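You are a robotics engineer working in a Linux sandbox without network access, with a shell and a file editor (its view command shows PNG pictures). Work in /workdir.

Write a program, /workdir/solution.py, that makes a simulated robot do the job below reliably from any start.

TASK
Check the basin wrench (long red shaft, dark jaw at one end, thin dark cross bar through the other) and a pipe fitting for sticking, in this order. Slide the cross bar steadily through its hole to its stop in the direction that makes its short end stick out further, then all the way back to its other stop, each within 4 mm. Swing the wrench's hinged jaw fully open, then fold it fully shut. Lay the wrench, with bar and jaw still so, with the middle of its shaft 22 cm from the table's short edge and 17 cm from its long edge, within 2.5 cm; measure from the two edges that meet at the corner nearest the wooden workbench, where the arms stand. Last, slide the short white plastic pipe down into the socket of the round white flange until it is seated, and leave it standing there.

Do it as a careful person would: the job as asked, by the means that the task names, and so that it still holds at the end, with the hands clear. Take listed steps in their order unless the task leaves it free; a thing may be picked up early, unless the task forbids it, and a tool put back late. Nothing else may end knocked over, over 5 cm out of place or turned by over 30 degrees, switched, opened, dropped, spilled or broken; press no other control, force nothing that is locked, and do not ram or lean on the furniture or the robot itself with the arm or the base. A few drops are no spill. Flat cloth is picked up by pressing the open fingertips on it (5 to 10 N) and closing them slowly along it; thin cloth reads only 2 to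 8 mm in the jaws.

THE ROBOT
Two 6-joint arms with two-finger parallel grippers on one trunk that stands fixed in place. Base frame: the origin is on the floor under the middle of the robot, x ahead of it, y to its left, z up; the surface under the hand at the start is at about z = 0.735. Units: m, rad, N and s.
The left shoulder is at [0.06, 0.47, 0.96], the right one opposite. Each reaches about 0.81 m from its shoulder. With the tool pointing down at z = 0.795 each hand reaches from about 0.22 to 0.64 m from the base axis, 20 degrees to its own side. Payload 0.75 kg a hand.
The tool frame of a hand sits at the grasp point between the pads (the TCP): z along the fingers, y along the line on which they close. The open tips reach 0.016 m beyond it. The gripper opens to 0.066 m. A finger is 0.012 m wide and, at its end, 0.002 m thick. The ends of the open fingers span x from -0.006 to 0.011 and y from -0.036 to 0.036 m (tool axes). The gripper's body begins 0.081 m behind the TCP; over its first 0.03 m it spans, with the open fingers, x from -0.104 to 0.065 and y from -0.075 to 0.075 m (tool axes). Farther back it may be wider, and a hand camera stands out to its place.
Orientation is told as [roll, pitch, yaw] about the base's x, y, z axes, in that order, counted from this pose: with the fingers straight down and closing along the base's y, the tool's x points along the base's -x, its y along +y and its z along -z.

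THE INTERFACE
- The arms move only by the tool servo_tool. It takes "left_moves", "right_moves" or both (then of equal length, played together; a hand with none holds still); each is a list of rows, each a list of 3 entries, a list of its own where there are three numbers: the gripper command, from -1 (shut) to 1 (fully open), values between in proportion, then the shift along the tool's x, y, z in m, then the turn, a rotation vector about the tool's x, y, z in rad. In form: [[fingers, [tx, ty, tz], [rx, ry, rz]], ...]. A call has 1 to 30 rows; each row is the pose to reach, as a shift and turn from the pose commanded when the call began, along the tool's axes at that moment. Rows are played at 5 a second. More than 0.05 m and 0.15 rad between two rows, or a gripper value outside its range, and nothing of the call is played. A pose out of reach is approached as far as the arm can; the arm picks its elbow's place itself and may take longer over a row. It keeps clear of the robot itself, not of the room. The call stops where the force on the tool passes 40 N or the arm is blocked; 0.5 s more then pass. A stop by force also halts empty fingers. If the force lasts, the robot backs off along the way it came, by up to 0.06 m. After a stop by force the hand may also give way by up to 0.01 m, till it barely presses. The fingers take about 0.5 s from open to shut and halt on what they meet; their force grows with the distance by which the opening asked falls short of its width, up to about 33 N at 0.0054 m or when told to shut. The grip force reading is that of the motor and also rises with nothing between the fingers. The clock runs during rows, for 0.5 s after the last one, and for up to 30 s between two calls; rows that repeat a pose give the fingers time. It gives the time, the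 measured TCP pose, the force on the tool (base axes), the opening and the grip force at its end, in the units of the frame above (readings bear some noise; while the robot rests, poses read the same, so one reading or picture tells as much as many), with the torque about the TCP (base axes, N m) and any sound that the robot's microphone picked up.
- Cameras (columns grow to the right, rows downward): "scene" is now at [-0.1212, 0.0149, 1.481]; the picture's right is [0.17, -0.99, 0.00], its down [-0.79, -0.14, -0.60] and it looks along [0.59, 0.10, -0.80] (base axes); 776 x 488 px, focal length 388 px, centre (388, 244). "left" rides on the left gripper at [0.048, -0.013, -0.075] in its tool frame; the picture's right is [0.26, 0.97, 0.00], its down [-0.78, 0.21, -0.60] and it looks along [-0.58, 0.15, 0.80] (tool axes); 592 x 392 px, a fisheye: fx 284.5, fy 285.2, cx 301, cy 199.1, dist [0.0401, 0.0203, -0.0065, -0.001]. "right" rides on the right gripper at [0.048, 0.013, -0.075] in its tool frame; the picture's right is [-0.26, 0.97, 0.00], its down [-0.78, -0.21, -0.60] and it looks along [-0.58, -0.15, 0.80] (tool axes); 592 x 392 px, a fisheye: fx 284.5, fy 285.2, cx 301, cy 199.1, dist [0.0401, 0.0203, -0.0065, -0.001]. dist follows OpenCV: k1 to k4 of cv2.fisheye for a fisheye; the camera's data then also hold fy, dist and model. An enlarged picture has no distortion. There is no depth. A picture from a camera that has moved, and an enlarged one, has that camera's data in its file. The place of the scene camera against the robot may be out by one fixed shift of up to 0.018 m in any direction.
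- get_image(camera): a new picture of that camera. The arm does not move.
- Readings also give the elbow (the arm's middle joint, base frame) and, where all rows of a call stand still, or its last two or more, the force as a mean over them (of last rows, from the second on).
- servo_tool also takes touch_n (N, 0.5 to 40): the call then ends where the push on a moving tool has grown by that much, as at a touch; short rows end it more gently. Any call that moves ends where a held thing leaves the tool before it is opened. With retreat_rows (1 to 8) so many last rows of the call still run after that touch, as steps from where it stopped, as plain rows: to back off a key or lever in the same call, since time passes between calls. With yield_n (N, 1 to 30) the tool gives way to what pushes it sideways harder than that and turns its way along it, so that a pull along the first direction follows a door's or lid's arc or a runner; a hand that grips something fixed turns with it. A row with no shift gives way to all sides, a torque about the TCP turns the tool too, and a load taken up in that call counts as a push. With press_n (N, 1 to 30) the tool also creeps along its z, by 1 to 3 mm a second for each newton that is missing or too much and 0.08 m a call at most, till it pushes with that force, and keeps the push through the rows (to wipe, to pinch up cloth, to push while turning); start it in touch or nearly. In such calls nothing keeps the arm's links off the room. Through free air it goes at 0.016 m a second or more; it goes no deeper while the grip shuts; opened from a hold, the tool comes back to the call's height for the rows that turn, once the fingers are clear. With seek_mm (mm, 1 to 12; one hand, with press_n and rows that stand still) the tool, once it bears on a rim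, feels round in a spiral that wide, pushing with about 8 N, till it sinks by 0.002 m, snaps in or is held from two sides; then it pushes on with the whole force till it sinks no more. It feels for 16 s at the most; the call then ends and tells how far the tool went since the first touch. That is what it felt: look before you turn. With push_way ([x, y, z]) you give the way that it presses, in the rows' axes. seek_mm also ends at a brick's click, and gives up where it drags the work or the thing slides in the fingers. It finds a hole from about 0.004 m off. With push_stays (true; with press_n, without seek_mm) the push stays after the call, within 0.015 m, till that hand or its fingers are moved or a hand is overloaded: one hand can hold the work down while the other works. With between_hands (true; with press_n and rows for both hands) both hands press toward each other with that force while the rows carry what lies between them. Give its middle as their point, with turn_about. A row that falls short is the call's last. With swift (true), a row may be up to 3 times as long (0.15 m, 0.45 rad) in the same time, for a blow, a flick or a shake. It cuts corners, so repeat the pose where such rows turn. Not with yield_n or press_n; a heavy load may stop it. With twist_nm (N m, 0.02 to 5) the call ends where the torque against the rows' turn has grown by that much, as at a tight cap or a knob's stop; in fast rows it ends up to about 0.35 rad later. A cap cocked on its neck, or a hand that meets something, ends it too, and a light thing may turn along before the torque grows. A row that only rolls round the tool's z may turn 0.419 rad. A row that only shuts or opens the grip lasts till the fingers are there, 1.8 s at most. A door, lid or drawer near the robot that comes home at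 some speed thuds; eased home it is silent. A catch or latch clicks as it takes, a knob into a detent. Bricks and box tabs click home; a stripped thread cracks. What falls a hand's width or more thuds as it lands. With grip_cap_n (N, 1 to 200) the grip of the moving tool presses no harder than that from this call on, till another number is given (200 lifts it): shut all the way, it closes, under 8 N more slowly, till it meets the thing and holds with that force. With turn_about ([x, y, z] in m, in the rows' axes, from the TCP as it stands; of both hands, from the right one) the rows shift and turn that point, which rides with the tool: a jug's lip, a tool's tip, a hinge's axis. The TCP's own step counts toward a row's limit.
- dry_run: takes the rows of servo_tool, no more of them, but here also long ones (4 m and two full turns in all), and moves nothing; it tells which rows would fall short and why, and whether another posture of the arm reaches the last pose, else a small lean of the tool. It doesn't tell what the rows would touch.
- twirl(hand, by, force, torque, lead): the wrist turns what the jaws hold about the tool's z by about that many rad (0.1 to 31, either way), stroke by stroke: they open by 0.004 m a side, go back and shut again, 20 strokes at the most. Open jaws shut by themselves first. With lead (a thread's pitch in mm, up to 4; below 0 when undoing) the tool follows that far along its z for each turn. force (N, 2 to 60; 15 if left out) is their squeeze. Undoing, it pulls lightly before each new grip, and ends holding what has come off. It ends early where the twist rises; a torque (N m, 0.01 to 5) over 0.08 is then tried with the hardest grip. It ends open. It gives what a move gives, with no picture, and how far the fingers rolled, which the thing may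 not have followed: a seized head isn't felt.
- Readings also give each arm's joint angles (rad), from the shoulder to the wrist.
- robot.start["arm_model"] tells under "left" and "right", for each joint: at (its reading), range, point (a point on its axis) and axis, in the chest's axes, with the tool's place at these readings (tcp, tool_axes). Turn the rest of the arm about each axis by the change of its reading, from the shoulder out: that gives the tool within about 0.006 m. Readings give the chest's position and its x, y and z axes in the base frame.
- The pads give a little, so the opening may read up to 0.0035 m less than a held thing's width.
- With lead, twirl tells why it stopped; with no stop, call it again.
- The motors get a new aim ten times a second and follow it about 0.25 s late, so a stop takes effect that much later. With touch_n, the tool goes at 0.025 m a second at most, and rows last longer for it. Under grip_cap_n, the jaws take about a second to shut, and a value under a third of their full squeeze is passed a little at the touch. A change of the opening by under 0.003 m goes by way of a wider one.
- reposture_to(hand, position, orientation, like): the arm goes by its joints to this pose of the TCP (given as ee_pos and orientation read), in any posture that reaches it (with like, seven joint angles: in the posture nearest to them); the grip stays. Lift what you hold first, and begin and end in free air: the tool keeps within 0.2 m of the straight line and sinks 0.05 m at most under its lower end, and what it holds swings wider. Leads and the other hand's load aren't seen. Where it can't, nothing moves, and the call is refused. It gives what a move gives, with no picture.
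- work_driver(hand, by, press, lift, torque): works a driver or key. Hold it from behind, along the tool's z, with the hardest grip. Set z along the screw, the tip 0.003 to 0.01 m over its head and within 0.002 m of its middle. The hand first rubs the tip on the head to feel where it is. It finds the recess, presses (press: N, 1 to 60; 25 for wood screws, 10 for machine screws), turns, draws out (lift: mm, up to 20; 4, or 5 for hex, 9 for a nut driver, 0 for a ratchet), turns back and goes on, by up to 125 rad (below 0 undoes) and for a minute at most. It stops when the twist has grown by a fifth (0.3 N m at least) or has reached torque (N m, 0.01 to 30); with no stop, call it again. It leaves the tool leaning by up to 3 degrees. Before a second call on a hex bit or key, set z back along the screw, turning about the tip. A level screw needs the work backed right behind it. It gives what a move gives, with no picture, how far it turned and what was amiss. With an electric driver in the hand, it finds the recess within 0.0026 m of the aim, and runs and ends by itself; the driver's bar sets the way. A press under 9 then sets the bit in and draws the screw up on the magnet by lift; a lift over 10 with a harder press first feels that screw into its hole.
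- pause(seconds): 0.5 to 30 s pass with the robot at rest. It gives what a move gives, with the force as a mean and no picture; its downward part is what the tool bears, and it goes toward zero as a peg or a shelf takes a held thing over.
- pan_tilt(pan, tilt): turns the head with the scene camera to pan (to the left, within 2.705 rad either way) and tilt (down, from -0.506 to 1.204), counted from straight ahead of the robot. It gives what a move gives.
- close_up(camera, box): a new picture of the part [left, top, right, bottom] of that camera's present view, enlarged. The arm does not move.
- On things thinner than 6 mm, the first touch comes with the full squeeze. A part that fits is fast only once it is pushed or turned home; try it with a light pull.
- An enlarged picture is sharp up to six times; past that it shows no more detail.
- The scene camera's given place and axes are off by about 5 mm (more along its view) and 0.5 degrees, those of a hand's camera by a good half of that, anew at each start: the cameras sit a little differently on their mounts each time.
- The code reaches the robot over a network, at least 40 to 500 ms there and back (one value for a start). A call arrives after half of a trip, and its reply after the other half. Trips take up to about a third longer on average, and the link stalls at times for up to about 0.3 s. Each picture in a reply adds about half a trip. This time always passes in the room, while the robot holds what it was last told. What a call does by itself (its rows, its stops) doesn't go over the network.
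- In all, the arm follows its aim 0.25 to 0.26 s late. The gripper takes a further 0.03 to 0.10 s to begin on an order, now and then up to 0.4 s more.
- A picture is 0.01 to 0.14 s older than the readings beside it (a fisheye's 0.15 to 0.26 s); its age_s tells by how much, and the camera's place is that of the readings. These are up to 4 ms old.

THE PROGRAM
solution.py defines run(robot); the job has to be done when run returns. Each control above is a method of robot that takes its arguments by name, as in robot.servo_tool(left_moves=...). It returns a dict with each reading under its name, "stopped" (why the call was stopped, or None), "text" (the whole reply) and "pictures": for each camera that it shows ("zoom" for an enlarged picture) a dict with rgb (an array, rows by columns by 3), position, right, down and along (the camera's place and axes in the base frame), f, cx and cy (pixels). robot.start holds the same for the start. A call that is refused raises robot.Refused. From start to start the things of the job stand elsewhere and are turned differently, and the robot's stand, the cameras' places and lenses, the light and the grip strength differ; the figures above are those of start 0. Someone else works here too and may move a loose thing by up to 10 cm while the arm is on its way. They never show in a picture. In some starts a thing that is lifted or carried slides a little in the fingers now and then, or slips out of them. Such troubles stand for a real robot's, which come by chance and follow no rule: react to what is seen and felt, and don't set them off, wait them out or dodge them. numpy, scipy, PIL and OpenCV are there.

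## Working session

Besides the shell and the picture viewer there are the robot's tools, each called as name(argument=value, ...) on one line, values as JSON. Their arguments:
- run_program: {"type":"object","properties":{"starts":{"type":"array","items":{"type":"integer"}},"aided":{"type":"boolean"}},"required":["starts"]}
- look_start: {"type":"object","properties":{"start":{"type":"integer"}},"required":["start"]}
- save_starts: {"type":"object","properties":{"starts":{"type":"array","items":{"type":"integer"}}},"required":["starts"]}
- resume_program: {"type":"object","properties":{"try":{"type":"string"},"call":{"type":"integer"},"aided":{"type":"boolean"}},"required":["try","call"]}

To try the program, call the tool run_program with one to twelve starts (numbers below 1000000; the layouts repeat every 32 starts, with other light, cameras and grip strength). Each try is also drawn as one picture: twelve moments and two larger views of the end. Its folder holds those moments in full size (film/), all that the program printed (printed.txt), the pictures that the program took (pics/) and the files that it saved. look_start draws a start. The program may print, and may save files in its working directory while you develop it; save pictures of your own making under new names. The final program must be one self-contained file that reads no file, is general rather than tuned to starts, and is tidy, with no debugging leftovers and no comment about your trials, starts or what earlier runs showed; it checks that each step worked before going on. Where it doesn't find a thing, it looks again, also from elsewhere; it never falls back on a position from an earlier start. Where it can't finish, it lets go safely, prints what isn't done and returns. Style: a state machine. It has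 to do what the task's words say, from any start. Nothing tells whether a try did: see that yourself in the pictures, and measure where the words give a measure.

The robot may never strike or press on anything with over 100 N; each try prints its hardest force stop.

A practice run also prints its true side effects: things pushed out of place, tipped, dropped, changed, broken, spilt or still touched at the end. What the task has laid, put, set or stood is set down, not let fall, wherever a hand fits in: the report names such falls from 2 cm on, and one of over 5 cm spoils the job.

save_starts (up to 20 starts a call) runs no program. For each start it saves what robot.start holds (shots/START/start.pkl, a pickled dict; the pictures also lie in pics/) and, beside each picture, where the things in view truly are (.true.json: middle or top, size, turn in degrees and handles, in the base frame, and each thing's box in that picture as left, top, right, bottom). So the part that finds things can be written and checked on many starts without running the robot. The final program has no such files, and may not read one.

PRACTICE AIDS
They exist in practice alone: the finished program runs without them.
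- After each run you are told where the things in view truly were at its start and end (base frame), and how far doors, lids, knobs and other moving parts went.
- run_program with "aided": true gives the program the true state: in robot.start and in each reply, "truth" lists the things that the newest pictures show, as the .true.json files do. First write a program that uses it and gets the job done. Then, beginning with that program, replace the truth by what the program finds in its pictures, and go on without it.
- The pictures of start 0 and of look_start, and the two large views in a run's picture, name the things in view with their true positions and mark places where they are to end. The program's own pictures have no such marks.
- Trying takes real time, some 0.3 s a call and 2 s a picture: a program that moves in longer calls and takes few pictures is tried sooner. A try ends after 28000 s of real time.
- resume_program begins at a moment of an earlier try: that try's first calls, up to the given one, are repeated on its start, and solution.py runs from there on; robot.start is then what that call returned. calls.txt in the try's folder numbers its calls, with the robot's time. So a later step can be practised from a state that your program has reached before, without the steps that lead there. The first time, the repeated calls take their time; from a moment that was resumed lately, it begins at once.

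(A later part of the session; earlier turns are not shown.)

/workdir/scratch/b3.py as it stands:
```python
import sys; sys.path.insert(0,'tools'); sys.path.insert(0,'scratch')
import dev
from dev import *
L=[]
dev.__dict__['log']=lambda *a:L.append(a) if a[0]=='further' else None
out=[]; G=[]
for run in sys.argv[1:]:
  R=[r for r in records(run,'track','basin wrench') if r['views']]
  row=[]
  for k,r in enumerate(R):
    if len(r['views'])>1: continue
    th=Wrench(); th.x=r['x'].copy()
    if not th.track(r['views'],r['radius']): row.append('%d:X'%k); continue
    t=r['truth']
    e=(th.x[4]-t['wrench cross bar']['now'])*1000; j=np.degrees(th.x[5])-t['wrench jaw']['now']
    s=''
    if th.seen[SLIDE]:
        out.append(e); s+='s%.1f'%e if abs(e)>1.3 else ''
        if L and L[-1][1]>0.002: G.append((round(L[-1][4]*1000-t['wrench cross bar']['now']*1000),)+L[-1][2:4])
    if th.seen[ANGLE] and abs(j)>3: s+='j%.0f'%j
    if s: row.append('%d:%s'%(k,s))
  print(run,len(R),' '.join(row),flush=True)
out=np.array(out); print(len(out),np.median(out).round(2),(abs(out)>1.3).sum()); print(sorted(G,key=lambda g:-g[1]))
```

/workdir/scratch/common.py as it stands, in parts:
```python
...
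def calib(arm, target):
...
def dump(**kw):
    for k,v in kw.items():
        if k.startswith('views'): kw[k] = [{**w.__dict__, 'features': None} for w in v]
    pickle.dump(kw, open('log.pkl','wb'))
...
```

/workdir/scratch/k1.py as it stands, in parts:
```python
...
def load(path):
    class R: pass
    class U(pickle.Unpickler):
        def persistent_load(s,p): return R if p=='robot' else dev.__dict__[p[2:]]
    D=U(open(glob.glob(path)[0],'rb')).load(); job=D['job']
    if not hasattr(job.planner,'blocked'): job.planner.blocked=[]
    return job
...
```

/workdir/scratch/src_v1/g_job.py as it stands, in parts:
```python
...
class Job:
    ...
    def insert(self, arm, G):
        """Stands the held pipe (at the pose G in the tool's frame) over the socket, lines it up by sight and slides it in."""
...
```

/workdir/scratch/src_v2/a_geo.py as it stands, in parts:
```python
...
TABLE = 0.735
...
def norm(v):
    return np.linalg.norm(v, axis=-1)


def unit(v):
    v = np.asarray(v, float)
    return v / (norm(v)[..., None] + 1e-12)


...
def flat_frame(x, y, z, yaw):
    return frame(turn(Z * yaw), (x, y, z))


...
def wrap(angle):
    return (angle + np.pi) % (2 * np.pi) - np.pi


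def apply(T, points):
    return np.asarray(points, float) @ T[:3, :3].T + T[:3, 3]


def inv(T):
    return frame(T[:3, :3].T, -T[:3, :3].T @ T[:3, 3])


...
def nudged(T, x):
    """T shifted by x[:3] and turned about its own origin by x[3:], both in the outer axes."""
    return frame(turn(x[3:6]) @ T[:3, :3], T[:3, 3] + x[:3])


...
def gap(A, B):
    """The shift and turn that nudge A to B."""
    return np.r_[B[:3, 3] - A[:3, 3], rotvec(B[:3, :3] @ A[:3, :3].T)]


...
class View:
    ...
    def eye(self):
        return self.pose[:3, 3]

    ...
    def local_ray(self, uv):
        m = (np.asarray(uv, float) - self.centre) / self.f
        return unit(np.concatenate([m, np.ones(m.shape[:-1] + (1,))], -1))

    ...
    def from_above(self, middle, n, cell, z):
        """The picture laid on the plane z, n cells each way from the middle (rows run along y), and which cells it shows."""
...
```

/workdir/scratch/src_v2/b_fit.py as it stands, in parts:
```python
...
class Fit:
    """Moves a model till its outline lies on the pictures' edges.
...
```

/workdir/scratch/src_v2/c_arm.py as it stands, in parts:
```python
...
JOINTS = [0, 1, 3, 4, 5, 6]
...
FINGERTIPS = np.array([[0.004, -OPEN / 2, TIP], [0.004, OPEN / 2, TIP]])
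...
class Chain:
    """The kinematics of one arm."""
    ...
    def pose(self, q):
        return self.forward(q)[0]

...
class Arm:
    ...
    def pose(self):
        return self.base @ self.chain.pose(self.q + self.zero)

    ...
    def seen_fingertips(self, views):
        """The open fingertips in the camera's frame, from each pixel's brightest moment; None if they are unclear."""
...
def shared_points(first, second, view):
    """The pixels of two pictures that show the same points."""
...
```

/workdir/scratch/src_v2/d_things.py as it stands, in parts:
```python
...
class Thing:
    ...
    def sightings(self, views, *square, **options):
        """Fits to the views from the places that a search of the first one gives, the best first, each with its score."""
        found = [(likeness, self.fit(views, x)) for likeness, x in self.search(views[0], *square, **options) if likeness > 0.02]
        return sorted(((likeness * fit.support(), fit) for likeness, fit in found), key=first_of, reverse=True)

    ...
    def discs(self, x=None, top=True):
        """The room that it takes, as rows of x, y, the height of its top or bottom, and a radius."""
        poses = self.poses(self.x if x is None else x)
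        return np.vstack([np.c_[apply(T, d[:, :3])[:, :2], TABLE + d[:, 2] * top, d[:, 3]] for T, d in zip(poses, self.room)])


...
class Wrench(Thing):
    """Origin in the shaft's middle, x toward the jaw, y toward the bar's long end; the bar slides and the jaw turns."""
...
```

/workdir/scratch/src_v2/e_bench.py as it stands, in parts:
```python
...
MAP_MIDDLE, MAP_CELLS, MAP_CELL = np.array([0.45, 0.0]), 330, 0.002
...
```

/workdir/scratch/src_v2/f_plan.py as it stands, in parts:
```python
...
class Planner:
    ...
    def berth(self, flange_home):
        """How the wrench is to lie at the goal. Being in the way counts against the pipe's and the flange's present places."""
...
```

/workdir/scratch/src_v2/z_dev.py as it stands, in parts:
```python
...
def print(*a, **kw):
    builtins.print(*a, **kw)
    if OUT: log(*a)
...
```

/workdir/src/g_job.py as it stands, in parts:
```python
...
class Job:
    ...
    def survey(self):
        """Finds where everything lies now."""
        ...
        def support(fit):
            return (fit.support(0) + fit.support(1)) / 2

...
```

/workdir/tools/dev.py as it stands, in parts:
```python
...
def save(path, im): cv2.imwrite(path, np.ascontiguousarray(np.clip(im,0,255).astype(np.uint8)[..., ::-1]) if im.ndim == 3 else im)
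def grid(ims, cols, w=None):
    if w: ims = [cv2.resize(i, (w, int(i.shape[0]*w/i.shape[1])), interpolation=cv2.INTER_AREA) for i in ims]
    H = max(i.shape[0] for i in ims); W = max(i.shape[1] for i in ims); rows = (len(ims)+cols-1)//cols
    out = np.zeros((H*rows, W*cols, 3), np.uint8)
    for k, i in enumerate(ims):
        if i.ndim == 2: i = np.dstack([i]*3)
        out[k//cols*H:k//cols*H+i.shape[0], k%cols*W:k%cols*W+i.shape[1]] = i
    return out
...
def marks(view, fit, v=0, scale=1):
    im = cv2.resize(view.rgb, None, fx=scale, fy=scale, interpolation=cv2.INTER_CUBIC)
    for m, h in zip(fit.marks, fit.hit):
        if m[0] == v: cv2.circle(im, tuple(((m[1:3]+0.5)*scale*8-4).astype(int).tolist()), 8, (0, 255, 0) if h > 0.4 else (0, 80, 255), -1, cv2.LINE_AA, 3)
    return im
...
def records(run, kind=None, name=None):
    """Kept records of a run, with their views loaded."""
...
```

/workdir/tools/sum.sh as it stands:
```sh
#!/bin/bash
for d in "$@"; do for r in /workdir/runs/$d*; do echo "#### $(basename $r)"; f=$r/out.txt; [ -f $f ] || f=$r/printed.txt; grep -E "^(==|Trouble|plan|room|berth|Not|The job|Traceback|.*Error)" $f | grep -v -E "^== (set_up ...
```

View /workdir/scratch/o.png

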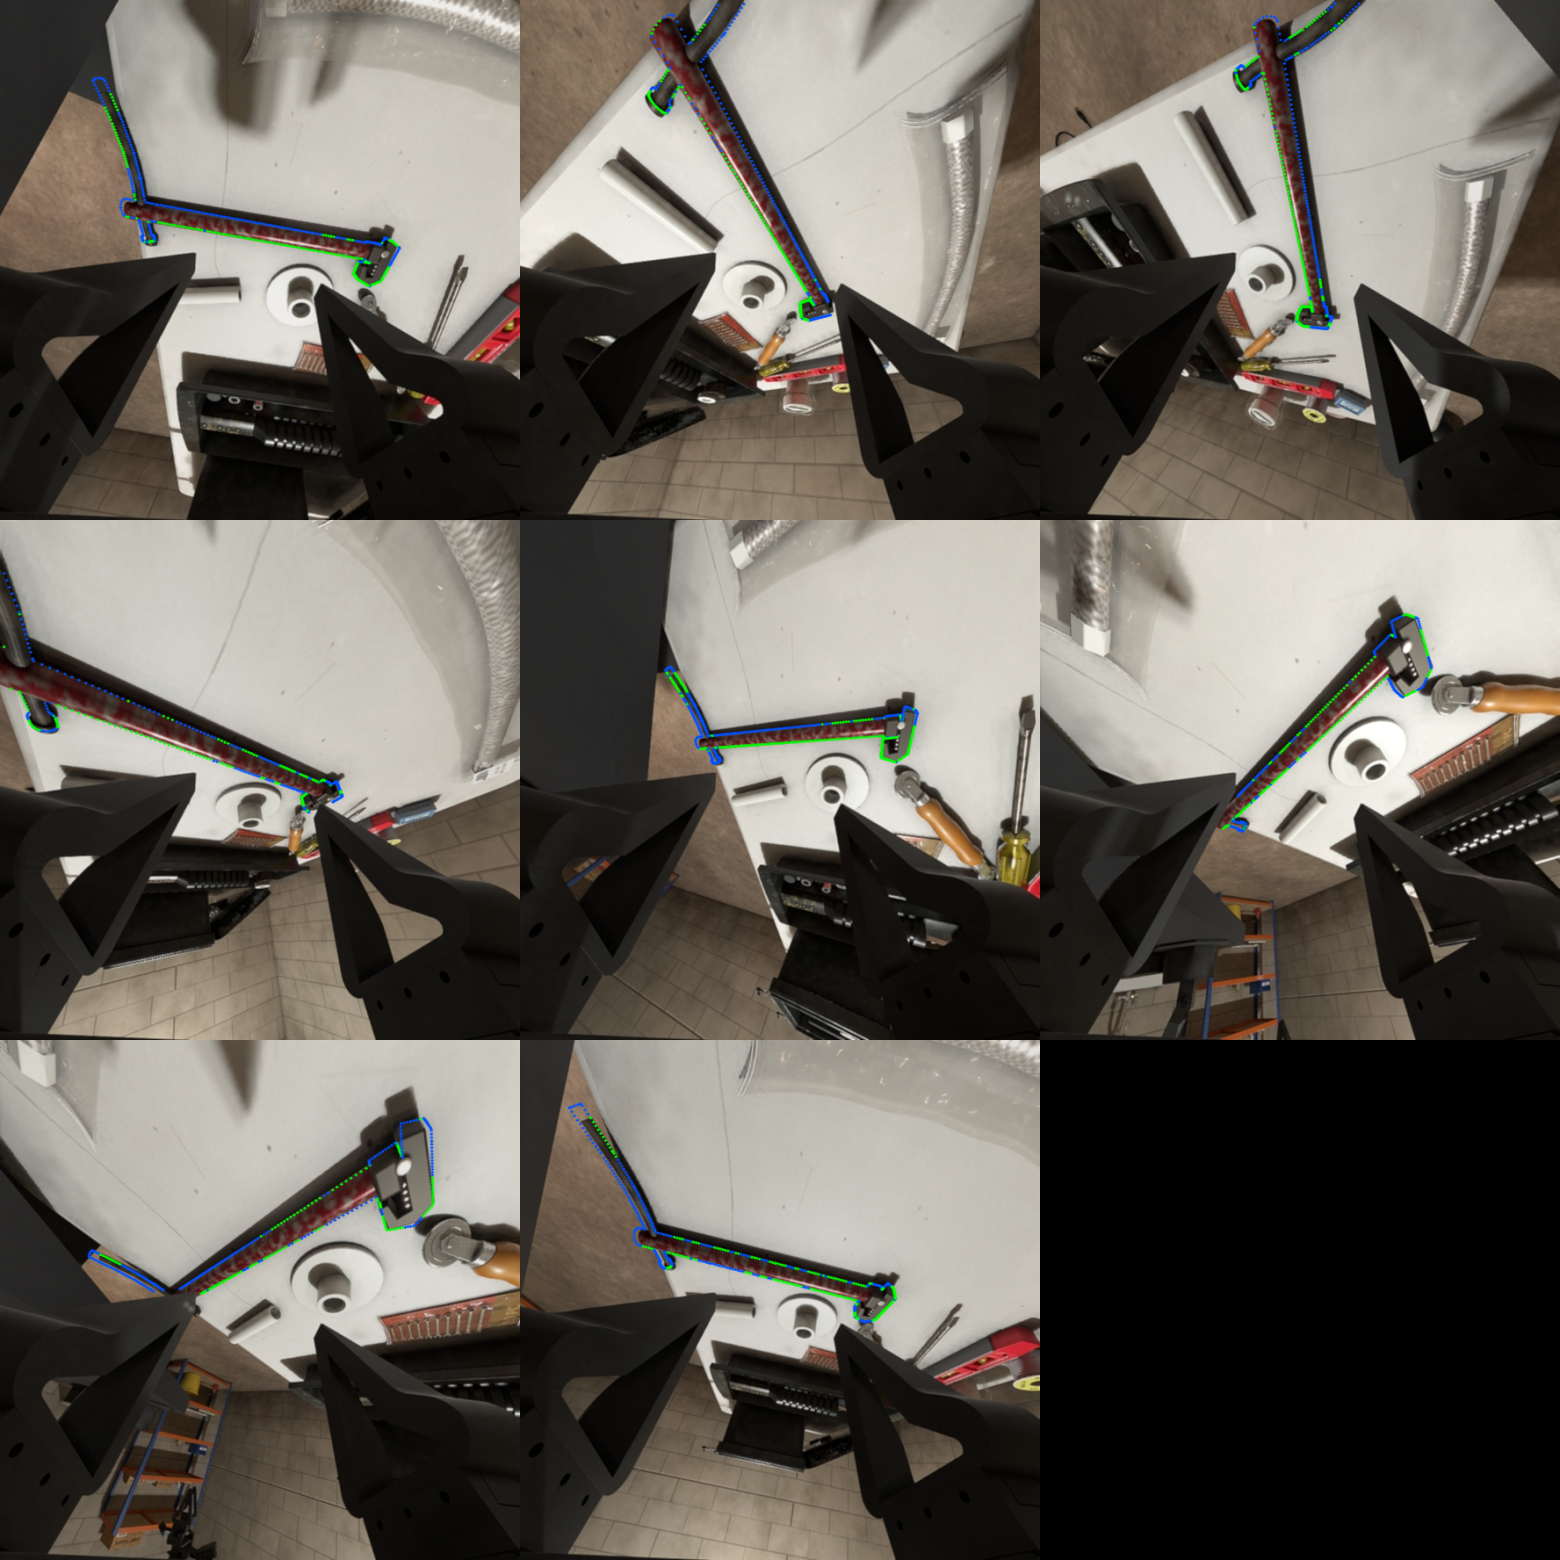

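```bash
cd /workdir; cat > scratch/c2.py <<'E'
import sys; sys.path.insert(0,'tools')
import dev
from dev import *
R=records('032_start4','track')
M=[r for r in R if len(r['views'])>3 and r['name']=='basin wrench']
for r in M:
  th=Wrench(); th.x=r['x'].copy()
  for dz in (0.008,0.004,0,-0.004,-0.008,-0.012):
    th.x=r['x'].copy(); th.x[2]+=dz
    fit=th.sightings(r['views'],th.x,0.04,0.25)[0][1]
    sp=np.array(th.spread); sp[2]=0.005
    f=Fit(r['views'],th.bodies,th.poses,fit.x,sp,th.reaches)
    print(dz,round(fit.support(),2),round(f.support(),2),((f.x-r['x'])*1000).round(1))
H=[r for r in R if len(r['views'])==1 and r['views'][0].joints is not None and r['name']=='basin wrench'][:6]
ims=[]
for r in H:
    th=Wrench(); th.x=r['x'].copy(); f=th.sightings(r['views'],th.x,0.025,0.25)[0][1]
    out=[]
    for dz in (0.008,0.004,0,-0.004,-0.008):
        th.x=r['x'].copy(); th.x[2]+=dz
        g=th.sightings(r['views'],th.x,0.025,0.25)[0][1]
        sp=np.array(th.spread); sp[2]=0.005
        g=Fit(r['views'],th.bodies,th.poses,g.x,sp,th.reaches); out.append((round(float(g.support()),2),round((g.x[2]-r['x'][2])*1000,1)))
    print(out)
    ims.append(marks(r['views'][0],f))
save('scratch/o.png',grid(ims,3,520))
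E
python3 scratch/c2.py
```

```text
0.008 0.23 0.54 [-28.1  -0.7  -4.5 -26.9  -1.5 -20. ]
0.004 0.28 0.54 [-28.1  -0.7  -4.5 -26.9  -1.4 -19.2]
0 0.39 0.54 [-28.1  -0.7  -4.5 -27.1  -1.3 -17.8]
-0.004 0.54 0.54 [-28.9  -1.4  -4.8 -29.4  -0.6  25.3]
-0.008 0.47 0.54 [-28.9  -1.4  -4.9 -29.3  -0.7  26.8]
-0.012 0.38 0.5 [-28.9  -1.5  -4.6 -25.9  -5.1  19.3]
0.008 0.38 0.59 [  0.8   2.1   3.5 -19.4   0.2   4.2]
0.004 0.58 0.59 [  0.8   2.1   3.5 -19.5   0.2   8.6]
0 0.43 0.59 [  0.8   2.1   3.5 -19.5   0.2  12.3]
-0.004 0.39 0.39 [ -4.7   5.8  -4.  -24.4   1.4 460.4]
-0.008 0.29 0.36 [  -4.7    5.8   -4.2  -24.4    1.2 -183.1]
-0.012 0.25 0.32 [ -0.3   1.4  -4.9 -28.8  -4.4  55.2]
[(0.68, np.float64(-2.1)), (0.67, np.float64(-2.1)), (0.68, np.float64(-4.3)), (0.67, np.float64(-2.7)), (0.69, np.float64(-5.0))]
[(0.65, np.float64(-1.7)), (0.64, np.float64(-2.1)), (0.63, np.float64(-2.4)), (0.62, np.float64(-3.0)), (0.62, np.float64(-3.4))]
[(0.65, np.float64(-2.0)), (0.65, np.float64(-2.1)), (0.65, np.float64(-2.2)), (0.69, np.float64(-3.7)), (0.69, np.float64(-3.9))]
[(0.66, np.float64(-2.4)), (0.59, np.float64(5.5)), (0.62, np.float64(-3.4)), (0.62, np.float64(-3.5)), (0.61, np.float64(-3.7))]
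[(0.7, np.float64(4.5)), (0.69, np.float64(4.5)), (0.69, np.float64(4.1)), (0.64, np.float64(-4.4)), (0.68, np.float64(-5.2))]
[(0.66, np.float64(0.2)), (0.69, np.float64(4.0)), (0.67, np.float64(0.2)), (0.64, np.float64(-1.6)), (0.7, np.float64(-5.8))]
```

View /workdir/scratch/o.png

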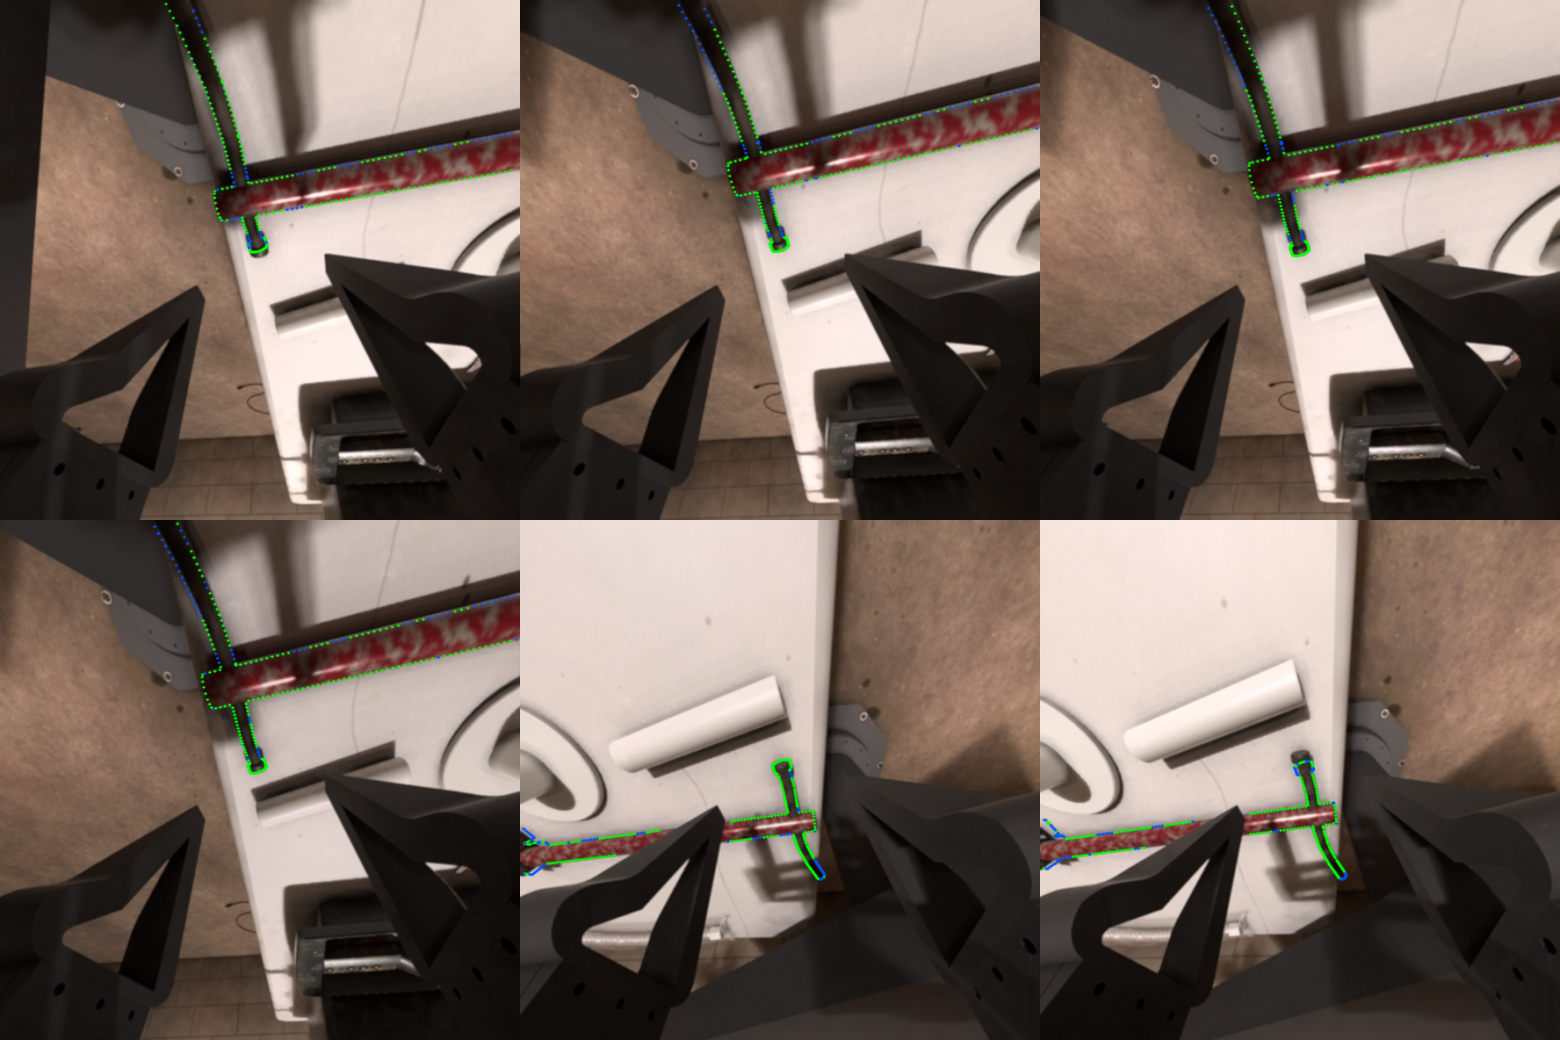

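```bash
cd /workdir; cat scratch/k1.py; ls runs | tail -22; ls runs/031_start5 | head -40; ls scratch
```

```text
import sys; sys.path.insert(0,'tools')
import dev
from dev import *
def load(path):
    class R: pass
    class U(pickle.Unpickler):
        def persistent_load(s,p): return R if p=='robot' else dev.__dict__[p[2:]]
    D=U(open(glob.glob(path)[0],'rb')).load(); job=D['job']
    if not hasattr(job.planner,'blocked'): job.planner.blocked=[]
    return job
if __name__=='__main__':
    job=load(sys.argv[1]); p=job.planner
    t=time.time(); c,b=p.berth(job.flange_home); print(c,(b[:2]-job.bench.goal[:2])*1000,np.degrees(b[3]),p.passages(job.wrench,b),time.time()-t)
    for yaw in np.arange(-1.2,1.3,0.2):
        x=np.r_[job.bench.goal[:2],job.wrench.x[2],job.wrench.x[3]+yaw,job.wrench.x[4:]]; d=job.wrench.discs(x,top=False)
        print(round(np.degrees(x[3])),'clut %.1f exp %.1f flange %.1f pipe %.1f'%(job.bench.clutter_gap(d)*1000,job.bench.exposure(d),disc_gap(d,job.flange.discs())*1000,disc_gap(d,job.pipe.discs())*1000),[(round(float(a),2),b) for a,b in p.passages(job.wrench,x)])
027_start9
028_start18
028_start22
028_start3
029_start18
030_start1
030_start18
030_start22
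031_start2
031_start28
031_start5
031_start7
032_start10
032_start13
032_start16
032_start24
032_start31
032_start37
032_start4
032_start8
033_start24
034_start16
calls.txt
ck_030_survey.pkl
ck_036_slide_bar_out.pkl
ck_051_slide_bar_back.pkl
ck_065_swing_jaw.pkl
ck_083_lay_wrench.pkl
ck_123_check_wrench.pkl
ck_129_survey.pkl
ck_136_slide_bar_back.pkl
ck_151_swing_jaw.pkl
ck_168_lay_wrench.pkl
ck_186_check_wrench.pkl
ck_188_survey.pkl
ck_194_seat_pipe.pkl
ck_206_find_socket.pkl
ck_210_enter_socket.pkl
ck_213_push_home.pkl
ck_219_check_all.pkl
film
film.png
log.pkl
pics
printed.txt
solution.py
trace.txt
008_start28.png
008_start28_ba.pkl
008_start28_fit.pkl
008_start4.png
008_start4_ba.pkl
008_start4_fit.pkl
008_start5_ba.pkl
a.png
a3.py
b.png
b1.py
b2.py
b3.py
b4.py
ba.py
bench33.pkl
bench37.pkl
bench42.pkl
bench50.pkl
bench54.pkl
bench60.pkl
c1.py
c2.py
common.py
e1.py
e10.py
e2.py
e2.tmpl
e3.py
e4.py
e5.py
e6.py
e7.py
e8.py
e9.py
f1.py
f2.py
fr.py
g1.py
g2.py
g3.py
g4.py
h1.py
id.py
id2.py
k1.py
m0.png
m1.png
m1.py
m2.png
m2.py
m3.png
m3.py
m4.py
m5.py
m6.py
m7.py
m8.py
o.png
o1.py
o1.txt
o2.txt
o28.txt
o4.txt
o5.txt
p1.py
p2.py
p3.py
r1.py
s1.py
s2.py
s3.py
s4.py
src_old
src_v1
src_v2
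t1.py
t2.py
t3.py
tz.py
v1.py
v10.py
v11.py
v2.py
v3.py
v4.py
v5.py
v6.py
v7.py
v8.py
v9.py
w1.py
w2.py
z1.py
```

```bash
cd /workdir; cat > scratch/c3.py <<'E'
# gathers calibration data of all aided runs
import sys; sys.path.insert(0,'tools'); sys.path.insert(0,'scratch')
import dev
from dev import *
from k1 import load
dev.__dict__['log']=lambda *a:None
out=[]
for run in sorted(glob.glob('runs/03[0-2]*')):
    name=os.path.basename(run)
    ck=sorted(glob.glob(run+'/ck_*survey.pkl'))[0]
    job=load(ck)
    class U(pickle.Unpickler):
        def persistent_load(s,p): return None if p=='robot' else dev.__dict__[p[2:]]
    start=U(open(ck,'rb')).load()['start']
    R=records(name,'track')
    M=[r for r in R if len(r['views'])>3 and r['name']=='basin wrench']
    for arm,r in zip(job.planner.arms,M):
        views=r['views']
        grey = np.array([cv2.cvtColor(v.rgb, cv2.COLOR_RGB2GRAY) for v in views])
        sift, equalise = cv2.SIFT_create(1500, contrastThreshold=0.008), cv2.createCLAHE(3, (6, 6))
        found = [sift.detectAndCompute(equalise.apply(g), (~arm.blind).astype(np.uint8)) for g in grey]
        pairs = []
        for i, j in itertools.combinations(range(len(views)), 2):
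            a, b = shared_points(found[i], found[j], views[i])
            pairs += [(i, j, *u, *v) for u, v in zip(views[i].local_ray(a), views[j].local_ray(b))]
        tips=arm.seen_fingertips(views)
        w=r['truth']['basin wrench']; f=r['truth']['socket flange']
        th=Wrench(); best=None
        for dz in (0,-0.005,0.005):
            th.x=r['x'].copy(); th.x[2]+=dz
            fit=th.sightings(views,th.x,0.04,0.25)[0][1]
            sp=np.array(th.spread); sp[2]=0.005
            g=Fit(views,th.bodies,th.poses,fit.x,sp,th.reaches)
            if best is None or g.support()>best.support(): best=g
        q0=np.array(start[arm.side+'_joint angles'])[JOINTS]
        out.append(dict(run=name,side=arm.side,chain=arm.chain.__dict__,told=arm.told_mount,mount=arm.mount,zero=arm.zero,joints=[v.joints for v in views],pairs=np.array(pairs),tips=tips,f=views[0].f,seen=best.x,sup=best.support(),truth=r['truth'],scene=r['x'],q0=q0))
        print(name,arm.side,np.degrees(arm.zero).round(1),round(float(best.support()),2),'seen',best.x[:3].round(4),np.degrees(best.x[3]).round(1),'truth',w['centre'],w['yaw'],'scene',r['x'][:2].round(4),np.degrees(r['x'][3]).round(1),flush=True)
pickle.dump(out,open('scratch/calib.pkl','wb'))
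E
time python3 scratch/c3.py
```

```text
030_start1 left [ 0.   0.  -0.5  3.4 -1.  -1.2] 0.58 seen [0.3546 0.1543 0.7427] 45.1 truth [0.353, 0.162, 0.745] 46.0 scene [0.3667 0.1677] 46.8
030_start1 right [ 0.  -0.   0.2 -2.7  1.1  1.1] 0.65 seen [0.3562 0.157  0.747 ] 45.5 truth [0.353, 0.162, 0.745] 46.0 scene [0.3667 0.1677] 46.8
030_start18 left [ 0.  -0.1 -0.5  1.6 -1.8 -3.1] 0.58 seen [0.455  0.0581 0.746 ] 45.9 truth [0.449, 0.064, 0.745] 46.0 scene [0.4515 0.0739] 46.7
030_start18 right [-0.  -0.  -0.3  0.8  0.7  1. ] 0.64 seen [0.446  0.0675 0.7441] 46.6 truth [0.449, 0.064, 0.745] 46.0 scene [0.4515 0.0739] 46.7
030_start22 left [-0.  -0.  -0.   0.1  0.8 -1.7] 0.63 seen [0.3397 0.1197 0.7439] 46.5 truth [0.342, 0.121, 0.745] 46.0 scene [0.3465 0.1282] 46.5
030_start22 right [ 0.  -0.   0.1 -0.4 -1.9  0.1] 0.64 seen [0.3496 0.1201 0.7421] 46.3 truth [0.342, 0.121, 0.745] 46.0 scene [0.3465 0.1282] 46.5
031_start2 left [-0.   0.  -0.2 -1.6  0.4 -0.4] 0.6 seen [0.3622 0.1753 0.745 ] 47.0 truth [0.36, 0.174, 0.745] 46.0 scene [0.3663 0.1738] 46.1
031_start2 right [ 0.   0.  -0.1  2.1 -0.3 -0.3] 0.62 seen [0.3544 0.1814 0.7435] 47.1 truth [0.36, 0.174, 0.745] 46.0 scene [0.3663 0.1739] 46.1
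031_start28 left [-0.   0.   0.1 -4.  -4.1 -7.7] 0.66 seen [0.4402 0.4519 0.7425] 2.5 truth [0.427, 0.442, 0.745] 1.0 scene [0.4312 0.4496] 1.2
031_start5 right [-0.   0.   0.1 -1.3  1.2 -0.9] 0.76 seen [ 0.374  -0.1113  0.742 ] 0.9 truth [0.376, -0.108, 0.745] 1.0 scene [ 0.3861 -0.122 ] 0.8
031_start7 left [-0.  -0.   0.1 -0.8 -1.4 -3.3] 0.59 seen [0.3577 0.0621 0.7433] 46.7 truth [0.352, 0.062, 0.745] 46.0 scene [0.3591 0.0602] 46.5
031_start7 right [-0.  -0.1 -0.3  0.4  1.   1.3] 0.7 seen [0.3505 0.0633 0.7429] 46.5 truth [0.352, 0.062, 0.745] 46.0 scene [0.3591 0.0602] 46.5
032_start10 left [-0.  -0.  -0.3  0.1 -1.8  1.3] 0.59 seen [0.4415 0.1477 0.7435] 46.5 truth [0.433, 0.149, 0.745] 46.0 scene [0.4394 0.1527] 46.5
032_start10 right [ 0.  -0.1  0.4  2.   2.1 -1.4] 0.61 seen [0.4183 0.1553 0.7403] 46.5 truth [0.433, 0.149, 0.745] 46.0 scene [0.4394 0.1527] 46.5
032_start13 left [-0.  -0.  -0.2  2.4  0.3 -2.7] 0.59 seen [0.3377 0.0886 0.7422] 45.4 truth [0.342, 0.094, 0.745] 46.0 scene [0.3484 0.095 ] 45.8
032_start13 right [-0.   0.  -0.1 -0.4 -2.4 -0.5] 0.64 seen [0.3522 0.0953 0.742 ] 46.3 truth [0.342, 0.094, 0.745] 46.0 scene [0.3484 0.095 ] 45.8
032_start16 left [ 0.   0.   0.  -1.2  0.4  2.8] 0.67 seen [0.4099 0.0824 0.7442] 46.9 truth [0.409, 0.081, 0.745] 46.0 scene [0.4054 0.0831] 46.5
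032_start16 right [-0.  -0.  -0.3 -2.2 -1.7  0.9] 0.63 seen [0.4237 0.0768 0.745 ] 45.7 truth [0.409, 0.081, 0.745] 46.0 scene [0.4054 0.0831] 46.5
032_start24 left [ 0.   0.   0.2  2.4  1.  -1. ] 0.63 seen [0.421  0.1363 0.7411] 45.7 truth [0.429, 0.143, 0.745] 46.0 scene [0.4222 0.158 ] 46.6
032_start24 right [ 0.  -0.  -0.7  2.4 -1.3  1.1] 0.61 seen [0.4293 0.1509 0.7439] 47.5 truth [0.429, 0.143, 0.745] 46.0 scene [0.4222 0.158 ] 46.6
032_start31 left [ 0.   0.  -0.1 -1.6  1.  -1.4] 0.6 seen [0.3949 0.1318 0.7447] 47.0 truth [0.395, 0.129, 0.745] 46.0 scene [0.3962 0.1357] 46.1
032_start31 right [-0.  -0.  -0.1  3.4  3.7 -0.6] 0.63 seen [0.3735 0.1395 0.7424] 47.4 truth [0.395, 0.129, 0.745] 46.0 scene [0.3962 0.1357] 46.1
032_start37 right [ 0.  -0.1  0.1 -1.4  1.2 -0.8] 0.76 seen [ 0.3759 -0.1105  0.7428] 1.1 truth [0.376, -0.108, 0.745] 1.0 scene [ 0.3746 -0.103 ] 1.7
032_start4 left [ 0.  -0.  -0.4  5.2  3.2 -0.6] 0.54 seen [0.3238 0.0623 0.7392] 44.6 truth [0.343, 0.072, 0.745] 46.0 scene [0.3527 0.0637] 46.3
032_start4 right [-0.   0.   0.  -3.8 -0.2  0.3] 0.59 seen [0.3535 0.0658 0.7475] 45.2 truth [0.343, 0.072, 0.745] 46.0 scene [0.3527 0.0637] 46.3
032_start8 left [ 0.   0.  -0.1 -4.8 -1.9 -2.3] 0.61 seen [0.4021 0.0854 0.7458] 48.1 truth [0.386, 0.075, 0.745] 46.0 scene [0.3904 0.0851] 46.4
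032_start8 right [ 0.  -0.   0.4  1.   0.4 -7.6] 0.59 seen [0.3795 0.0763 0.7409] 46.6 truth [0.386, 0.075, 0.745] 46.0 scene [0.3904 0.0851] 46.4
real	6m14.556s
user	6m42.090s
sys	0m2.132s
```

```bash
cd /workdir; cat > scratch/c4.py <<'E'
import sys; sys.path.insert(0,'tools')
import dev
from dev import *
D=pickle.load(open('scratch/calib.pkl','rb'))
def chain(d):
    c=Chain.__new__(Chain); c.__dict__.update(d['chain']); return c
def solve(d,spread,extra=None):
    c=chain(d); pairs=d['pairs']; first,second=pairs[:,:2].T.astype(int); spread=np.array(spread)
    x0=np.r_[d['zero'],gap(d['told'],d['mount'])]
    def cams(x):
        mount=nudged(d['told'],x[6:]); return np.array([c.pose(j+x[:6])@mount for j in d['joints']]),mount
    T0,_=cams(x0); s=d['seen']; P=apply(flat_frame(*s[:4]),[[-0.12,0,0],[0.12,0,0]])
    rays=[[unit(apply(inv(T),p)) for T in T0] for p in P]
    def seen(x):
        T,_=cams(x); out=[]
        for rr in rays:
            A=0;b=0
            for t,r in zip(T,rr):
                u=t[:3,:3]@r; M=np.eye(3)-np.outer(u,u); A=A+M; b=b+M@t[:3,3]
            out.append(np.linalg.solve(A,b))
        return np.array(out)
    w=d['truth']['basin wrench']; W=np.array([*w['centre'][:2],0.744])
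    def off(x):
        S=seen(x); return np.r_[S.mean(0)-W, wrap(np.arctan2(*(S[1]-S[0])[1::-1])-np.radians(46.3 if w['yaw']>20 else 1.3)), (S[1,2]-S[0,2])/0.24]
    def misses(x):
        T,mount=cams(x)
        a=np.einsum('nij,nj->ni',T[first,:3,:3],pairs[:,2:5]); b=np.einsum('nij,nj->ni',T[second,:3,:3],pairs[:,5:8])
        stride=T[second,:3,3]-T[first,:3,3]; na,nb=np.cross(stride,a),np.cross(stride,b)
        px=(na*b).sum(1)/np.hypot(norm(na),norm(nb))*d['f']
        px=np.sign(px)*np.sqrt(np.log1p(px**2))
        return np.r_[px,(apply(mount,d['tips'])-FINGERTIPS).ravel()/0.0003,2*x/spread,extra(x,c,off,d) if extra else []]
    fit=least_squares(misses,x0,x_scale=spread)
    return fit.x,off(fit.x),(fit.fun[:len(pairs)]**2).sum(),c,np.sqrt(np.diag(np.linalg.inv(fit.jac.T@fit.jac)))
BASE=[0.001,0.003,0.01,0.1,0.1,0.2,0.004,0.004,0.004,0.005,0.005,0.005]
if __name__=='__main__':
  for d in D:
    x,o,c0,c,_=solve(d,BASE)
    y,p,c1,c,sd=solve(d,[0.1,0.1,0.1]+BASE[3:],lambda x,c,off,d:off(x)[:4]/[0.0005,0.0005,0.0005,0.005])
    e0=gap(c.pose(d['q0']),c.pose(d['q0']+y[:6])); qm=np.mean(d['joints'],0); qm[[3,5]]=0; e1=gap(c.pose(qm),c.pose(qm+y[:6]))
    print(d['run'][4:],d['side'][0],'true q',np.degrees(y[:6]).round(1),'cost %.0f %.0f'%(c0,c1),'tcp start',(e0[:3]*1000).round(),'work',(e1[:3]*1000).round(),'tilt',round(o[4]*1000),round(p[4]*1000),flush=True)
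E
time python3 scratch/c4.py
```

```text
start1 l true q [-0.5 -0.3  0.1  3.4 -1.  -1.1] cost 537 588 tcp start [ 3. -8.  2.] work [-1. -6.  3.] tilt 0 1
start1 r true q [ 0.4  0.4 -0.2 -2.7  1.1  1.1] cost 670 677 tcp start [ 4. -5. -2.] work [ 1. -4. -4.] tilt 0 -1
start18 l true q [ 0.  -0.2  0.2  1.5 -1.9 -3.1] cost 439 511 tcp start [ 2. -8.  1.] work [ 1. -7.  3.] tilt 0 2
start18 r true q [-0.4 -0.  -0.2  0.8  0.8  1. ] cost 212 213 tcp start [-1. -1.  1.] work [ 1. -2.  1.] tilt 0 -1
start22 l true q [-0.3 -0.1 -0.   0.   0.8 -1.8] cost 631 632 tcp start [-2.  3.  1.] work [0. 3. 0.] tilt 0 0
start22 r true q [ 0.6 -0.3  0.4 -0.4 -1.9  0.2] cost 135 137 tcp start [-0.  6.  1.] work [-2.  6.  3.] tilt 0 0
start2 l true q [ 0.4  0.2 -0.2 -1.6  0.4 -0.4] cost 639 639 tcp start [ 1.  3. -0.] work [ 1.  1. -1.] tilt 0 1
start2 r true q [-0.7 -0.1  0.3  2.1 -0.2 -0.4] cost 844 847 tcp start [-1.  1. -0.] work [ 1. -1. -0.] tilt 0 -2
start28 l true q [ 1.8 -0.6  1.4 -4.1 -4.2 -7.4] cost 592 720 tcp start [ 8.  3. -3.] work [ 6. -2. -1.] tilt 0 -11
start5 r true q [ 0.1 -0.1 -0.1 -1.4  1.3 -0.9] cost 321 335 tcp start [-2. -5.  1.] work [-1. -4.  1.] tilt 0 5
start7 l true q [ 0.5 -0.2  0.3 -0.8 -1.4 -3.4] cost 295 304 tcp start [ 2. -3. -0.] work [ 0. -4.  1.] tilt 0 1
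start7 r true q [-0.2 -0.4 -0.1  0.3  1.   1.3] cost 120 116 tcp start [-2. -3.  3.] work [-1. -2.  3.] tilt 0 1
start10 l true q [ 0.6 -0.1  0.2  0.  -1.7  1.4] cost 698 756 tcp start [ 3. -6. -0.] work [-0. -7.  1.] tilt 0 2
start10 r true q [-1.2 -0.7  0.8  1.9  1.9 -1.5] cost 449 446 tcp start [ -2. -10.   2.] work [  1. -12.  -0.] tilt 0 5
start13 l true q [-0.8 -0.4  0.1  2.4  0.3 -2.8] cost 564 568 tcp start [-2. -2.  3.] work [-1.  1.  3.] tilt 0 0
start13 r true q [ 0.8 -0.5  0.7 -0.4 -2.4 -0.4] cost 285 305 tcp start [-2.  7.  1.] work [-3.  8.  4.] tilt 0 -3
start16 l true q [ 0.2  0.1 -0.  -1.2  0.4  2.8] cost 544 545 tcp start [ 1.  3. -0.] work [ 0.  2. -1.] tilt 0 0
start16 r true q [ 1.3 -0.2  0.1 -2.2 -1.7  1. ] cost 920 934 tcp start [1. 6. 1.] work [-3.  8.  3.] tilt 0 -5
start24 l true q [-1.2 -0.4  0.2  2.4  1.1 -1.2] cost 587 591 tcp start [-5.  0.  1.] work [-1.  5.  2.] tilt 0 0
start24 r true q [-0.3 -0.4  0.   2.4 -1.2  1.1] cost 509 533 tcp start [-2.  6.  3.] work [0. 5. 5.] tilt 0 -4
start31 l true q [ 0.2  0.2 -0.3 -1.6  1.  -1.5] cost 839 844 tcp start [0. 5. 1.] work [ 0.  3. -0.] tilt 0 -1
start31 r true q [-2.  -0.2 -0.1  3.4  3.7 -0.6] cost 604 606 tcp start [ -1. -14.   3.] work [  3. -15.  -2.] tilt 0 4
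start37 r true q [ 0.2 -0.4  0.1 -1.4  1.2 -0.8] cost 598 594 tcp start [-3. -5.  2.] work [-1. -5.  2.] tilt 0 4
start4 l true q [-2.5 -0.6 -0.5  5.2  3.3 -0.7] cost 333 334 tcp start [-10.   4.   8.] work [-0.  9.  6.] tilt 0 -2
start4 r true q [ 1.1  0.5 -0.2 -3.8 -0.2  0.3] cost 325 325 tcp start [ 3. -0. -3.] work [-0.  1. -3.] tilt 0 -4
start8 l true q [ 2.1  0.3 -0.  -4.8 -1.9 -2.3] cost 400 405 tcp start [ 7. -3. -1.] work [ 0. -8. -0.] tilt 0 2
start8 r true q [-0.6 -0.4  0.4  0.9  0.4 -7.6] cost 376 378 tcp start [-1. -3.  1.] work [ 1. -4.  1.] tilt 0 6
real	0m15.994s
user	0m27.354s
sys	0m0.084s
```

```bash
cd /workdir; cat tools/ed.py; python3 scratch/b3.py 032_start4 032_start13 032_start24 032_start8 032_start10 2>&1 | tail -8; python3 scratch/k1.py 'runs/032_start37/ck_*lay_wrench.pkl'; tools/sum.sh 032_start37
```

```text
def sub(path, old, new):
    path = '/workdir/src/' + path if '/' not in path else path
    s = open(path).read()
    assert s.count(old) == 1, (path, old, s.count(old))
    open(path, 'w').write(s.replace(old, new))
def block(path, start, end, new):
    """Replaces from the line that begins with start up to (not including) the one that begins with end."""
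    path = '/workdir/src/' + path
    s = open(path).read()
    assert s.count(start) == 1, (start, s.count(start))
    i = s.index(start); j = s.index(end, i + len(start))
    open(path, 'w').write(s[:i] + new + s[j:])
032_start4 31 11:s-3.4 12:s1.4 13:s-3.2 14:s-2.9 15:s1.5 25:s-4.1
032_start13 21 
032_start24 19 12:j-5
032_start8 19 
032_start10 19 
72 -0.56 6
[]
2.252203856348379 [-4.  0.] -67.48569569284365 [(0.6, 0.046), (np.float64(24.33746108903143), 0.018), (np.float64(26.813431621533688), 0)] 0.9936931133270264
-67 clut 3.0 exp 0.0 flange -6.1 pipe 35.1 [(0.6, 0.046), (27.9, 0.018), (29.94, 0)]
-56 clut -1.0 exp 0.0 flange -24.9 pipe 60.6 [(0.6, 0.046), (27.9, 0.018), (34.16, 0)]
-45 clut -7.0 exp 0.0 flange -7.0 pipe 85.4 [(0.6, 0.046), (10.78, 0.018), (18.47, 0)]
-33 clut -9.0 exp 0.0 flange -6.0 pipe 97.8 [(0.6, 0.046), (6.24, 0.018), (19.21, 0)]
-22 clut -18.2 exp 0.1 flange 0.6 pipe 104.6 [(0.6, 0.046), (6.24, 0.018), (9.95, 0)]
-10 clut -16.6 exp 0.3 flange 15.6 pipe 102.2 [(0.75, 0.046), (6.15, 0.018), (8.09, 0)]
1 clut -3.0 exp 1.1 flange 27.8 pipe 77.8 [(2.19, 0.046), (3.44, 0.018), (4.13, 0)]
13 clut -3.0 exp 3.2 flange 36.9 pipe 54.5 [(2.68, 0), (3.06, 0.018), (7.49, 0.046)]
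24 clut -5.0 exp 5.1 flange 42.1 pipe 33.7 [(4.13, 0), (5.51, 0.018), (12.53, 0.046)]
36 clut -5.0 exp 5.8 flange 43.6 pipe 16.0 [(2.68, 0), (4.44, 0.018), (14.38, 0.046)]
47 clut -5.0 exp 5.0 flange 41.3 pipe 2.4 [(3.3, 0), (4.6, 0.018), (12.09, 0.046)]
59 clut -5.0 exp 3.0 flange 34.9 pipe -12.1 [(6.85, 0.046), (11.24, 0.018), (11.79, 0)]
70 clut -0.2 exp 1.0 flange 25.2 pipe -17.6 [(1.76, 0.046), (10.23, 0.018), (18.19, 0)]
#### 032_start37
== survey W 376,-108,745 y1 t0 | 0.008 | 0.2 | P 252,-333,746 y-4 t0 | F 380,-293,751 y-90 t0
== slide_bar_out W 376,-108,745 y1 t0 | 0.008 | 0.2 | P 252,-333,746 y-4 t0 | F 380,-293,751 y-90 t0
plan basin wrench 1 0.43 right [ 56.  31. 110.   8.  44. 133.]
== slide_bar_back W 378,-109,745 y2 t0 | 0.0289 | 0.8 | P 252,-333,746 y-4 t0 | F 380,-293,751 y-90 t0
plan basin wrench 1 0.39 right [ 51.  27. 118.  19.  35. -62.]
== swing_jaw W 379,-107,745 y1 t0 | 0.0001 | 0.0 | P 252,-333,746 y-4 t0 | F 380,-293,751 y-90 t0
plan basin wrench 2 1.27 right [ 39.  54.  62.  -6.  57. -49.]
== lay_wrench W 376,-107,745 y1 t0 | 0.0001 | -0.0 | P 252,-333,746 y-4 t0 | F 380,-293,751 y-90 t0
berth 2.25 [-4.  0.] -67.0
plan flange 0 0.0 right [ 28.  26. 119.   0.  36. 118.]
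plan basin wrench 0 0.0 right [48. 43. 86.  0. 51. 48.]
== check_wrench W 322,-209,748 y-69 t11 | 0.0029 | 0.8 | P 252,-333,746 y-4 t0 | F 417,-291,751 y-90 t0
== survey W 322,-209,748 y-69 t11 | 0.0029 | 0.8 | P 252,-333,746 y-4 t0 | F 417,-291,751 y-90 t0
== seat_pipe W 322,-209,748 y-69 t11 | 0.0029 | 0.8 | P 252,-333,746 y-4 t0 | F 417,-291,751 y-90 t0
plan white pipe 0 0.7 right [  22.   29.  124.   16.   57. -166.]
== find_socket W 322,-209,748 y-69 t11 | 0.0029 | 0.8 | P 438,-295,839 y80 t90 | F 417,-291,751 y-90 t0
== enter_socket W 322,-209,748 y-69 t11 | 0.0029 | 0.8 | P 415,-291,827 y91 t90 | F 417,-291,751 y-90 t0
== push_home W 322,-209,748 y-69 t11 | 0.0029 | 0.8 | P 416,-292,817 y89 t90 | F 416,-292,751 y-90 t0
== check_all W 322,-209,748 y-69 t11 | 0.0029 | 0.8 | P 416,-291,796 y76 t90 | F 416,-291,751 y-90 t0
The job is done.
```

```bash
cd /workdir; cat > scratch/k2.py <<'E'
import sys; sys.path.insert(0,'tools'); sys.path.insert(0,'scratch')
import dev
from dev import *
from k1 import load
def picture(job,xs=(),mid=None,half=0.3):
    b=job.bench; mid=b.goal[:2] if mid is None else mid
    rgb,_=b.whole.from_above(MAP_MIDDLE,MAP_CELLS,MAP_CELL,TABLE); im=rgb.copy()
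    k=3; im=cv2.resize(im,None,fx=k,fy=k,interpolation=cv2.INTER_CUBIC)
    for (dist,top),col in zip(b.clutter,((255,255,0),(255,0,255))):
        m=cv2.resize((dist<0).astype(np.uint8),None,fx=k,fy=k,interpolation=cv2.INTER_NEAREST)
        cv2.drawContours(im,cv2.findContours(m,cv2.RETR_LIST,cv2.CHAIN_APPROX_NONE)[0],-1,col,1)
    def px(p): return (((p[:2]-MAP_MIDDLE)/MAP_CELL+MAP_CELLS+0.5)*k).round().astype(int).tolist()
    for (th,x),col in zip(xs,itertools.cycle([(0,255,0),(0,128,255),(255,0,0)])):
        for d in th.discs(x): cv2.circle(im,px(d),int(d[3]/MAP_CELL*k),col,1)
    c=px(mid); h=int(half/MAP_CELL*k)
    return im[max(0,c[1]-h):c[1]+h,max(0,c[0]-h):c[0]+h][::-1]
if __name__=='__main__':
    job=load(sys.argv[1]); c,b=job.planner.berth(job.flange_home)
    o=b.copy(); o[3]=np.radians(70); o[:2]=job.bench.goal[:2]
    save('scratch/o.png',picture(job,[(job.wrench,b),(job.wrench,o)]))
E
python3 scratch/k2.py 'runs/032_start37/ck_*lay_wrench.pkl'; ls runs/032_start37/film
```

```text
00_0s.png
01_20s.png
02_44s.png
03_68s.png
04_92s.png
05_112s.png
06_142s.png
07_174s.png
08_211s.png
09_253s.png
10_301s.png
11_335s.png
```

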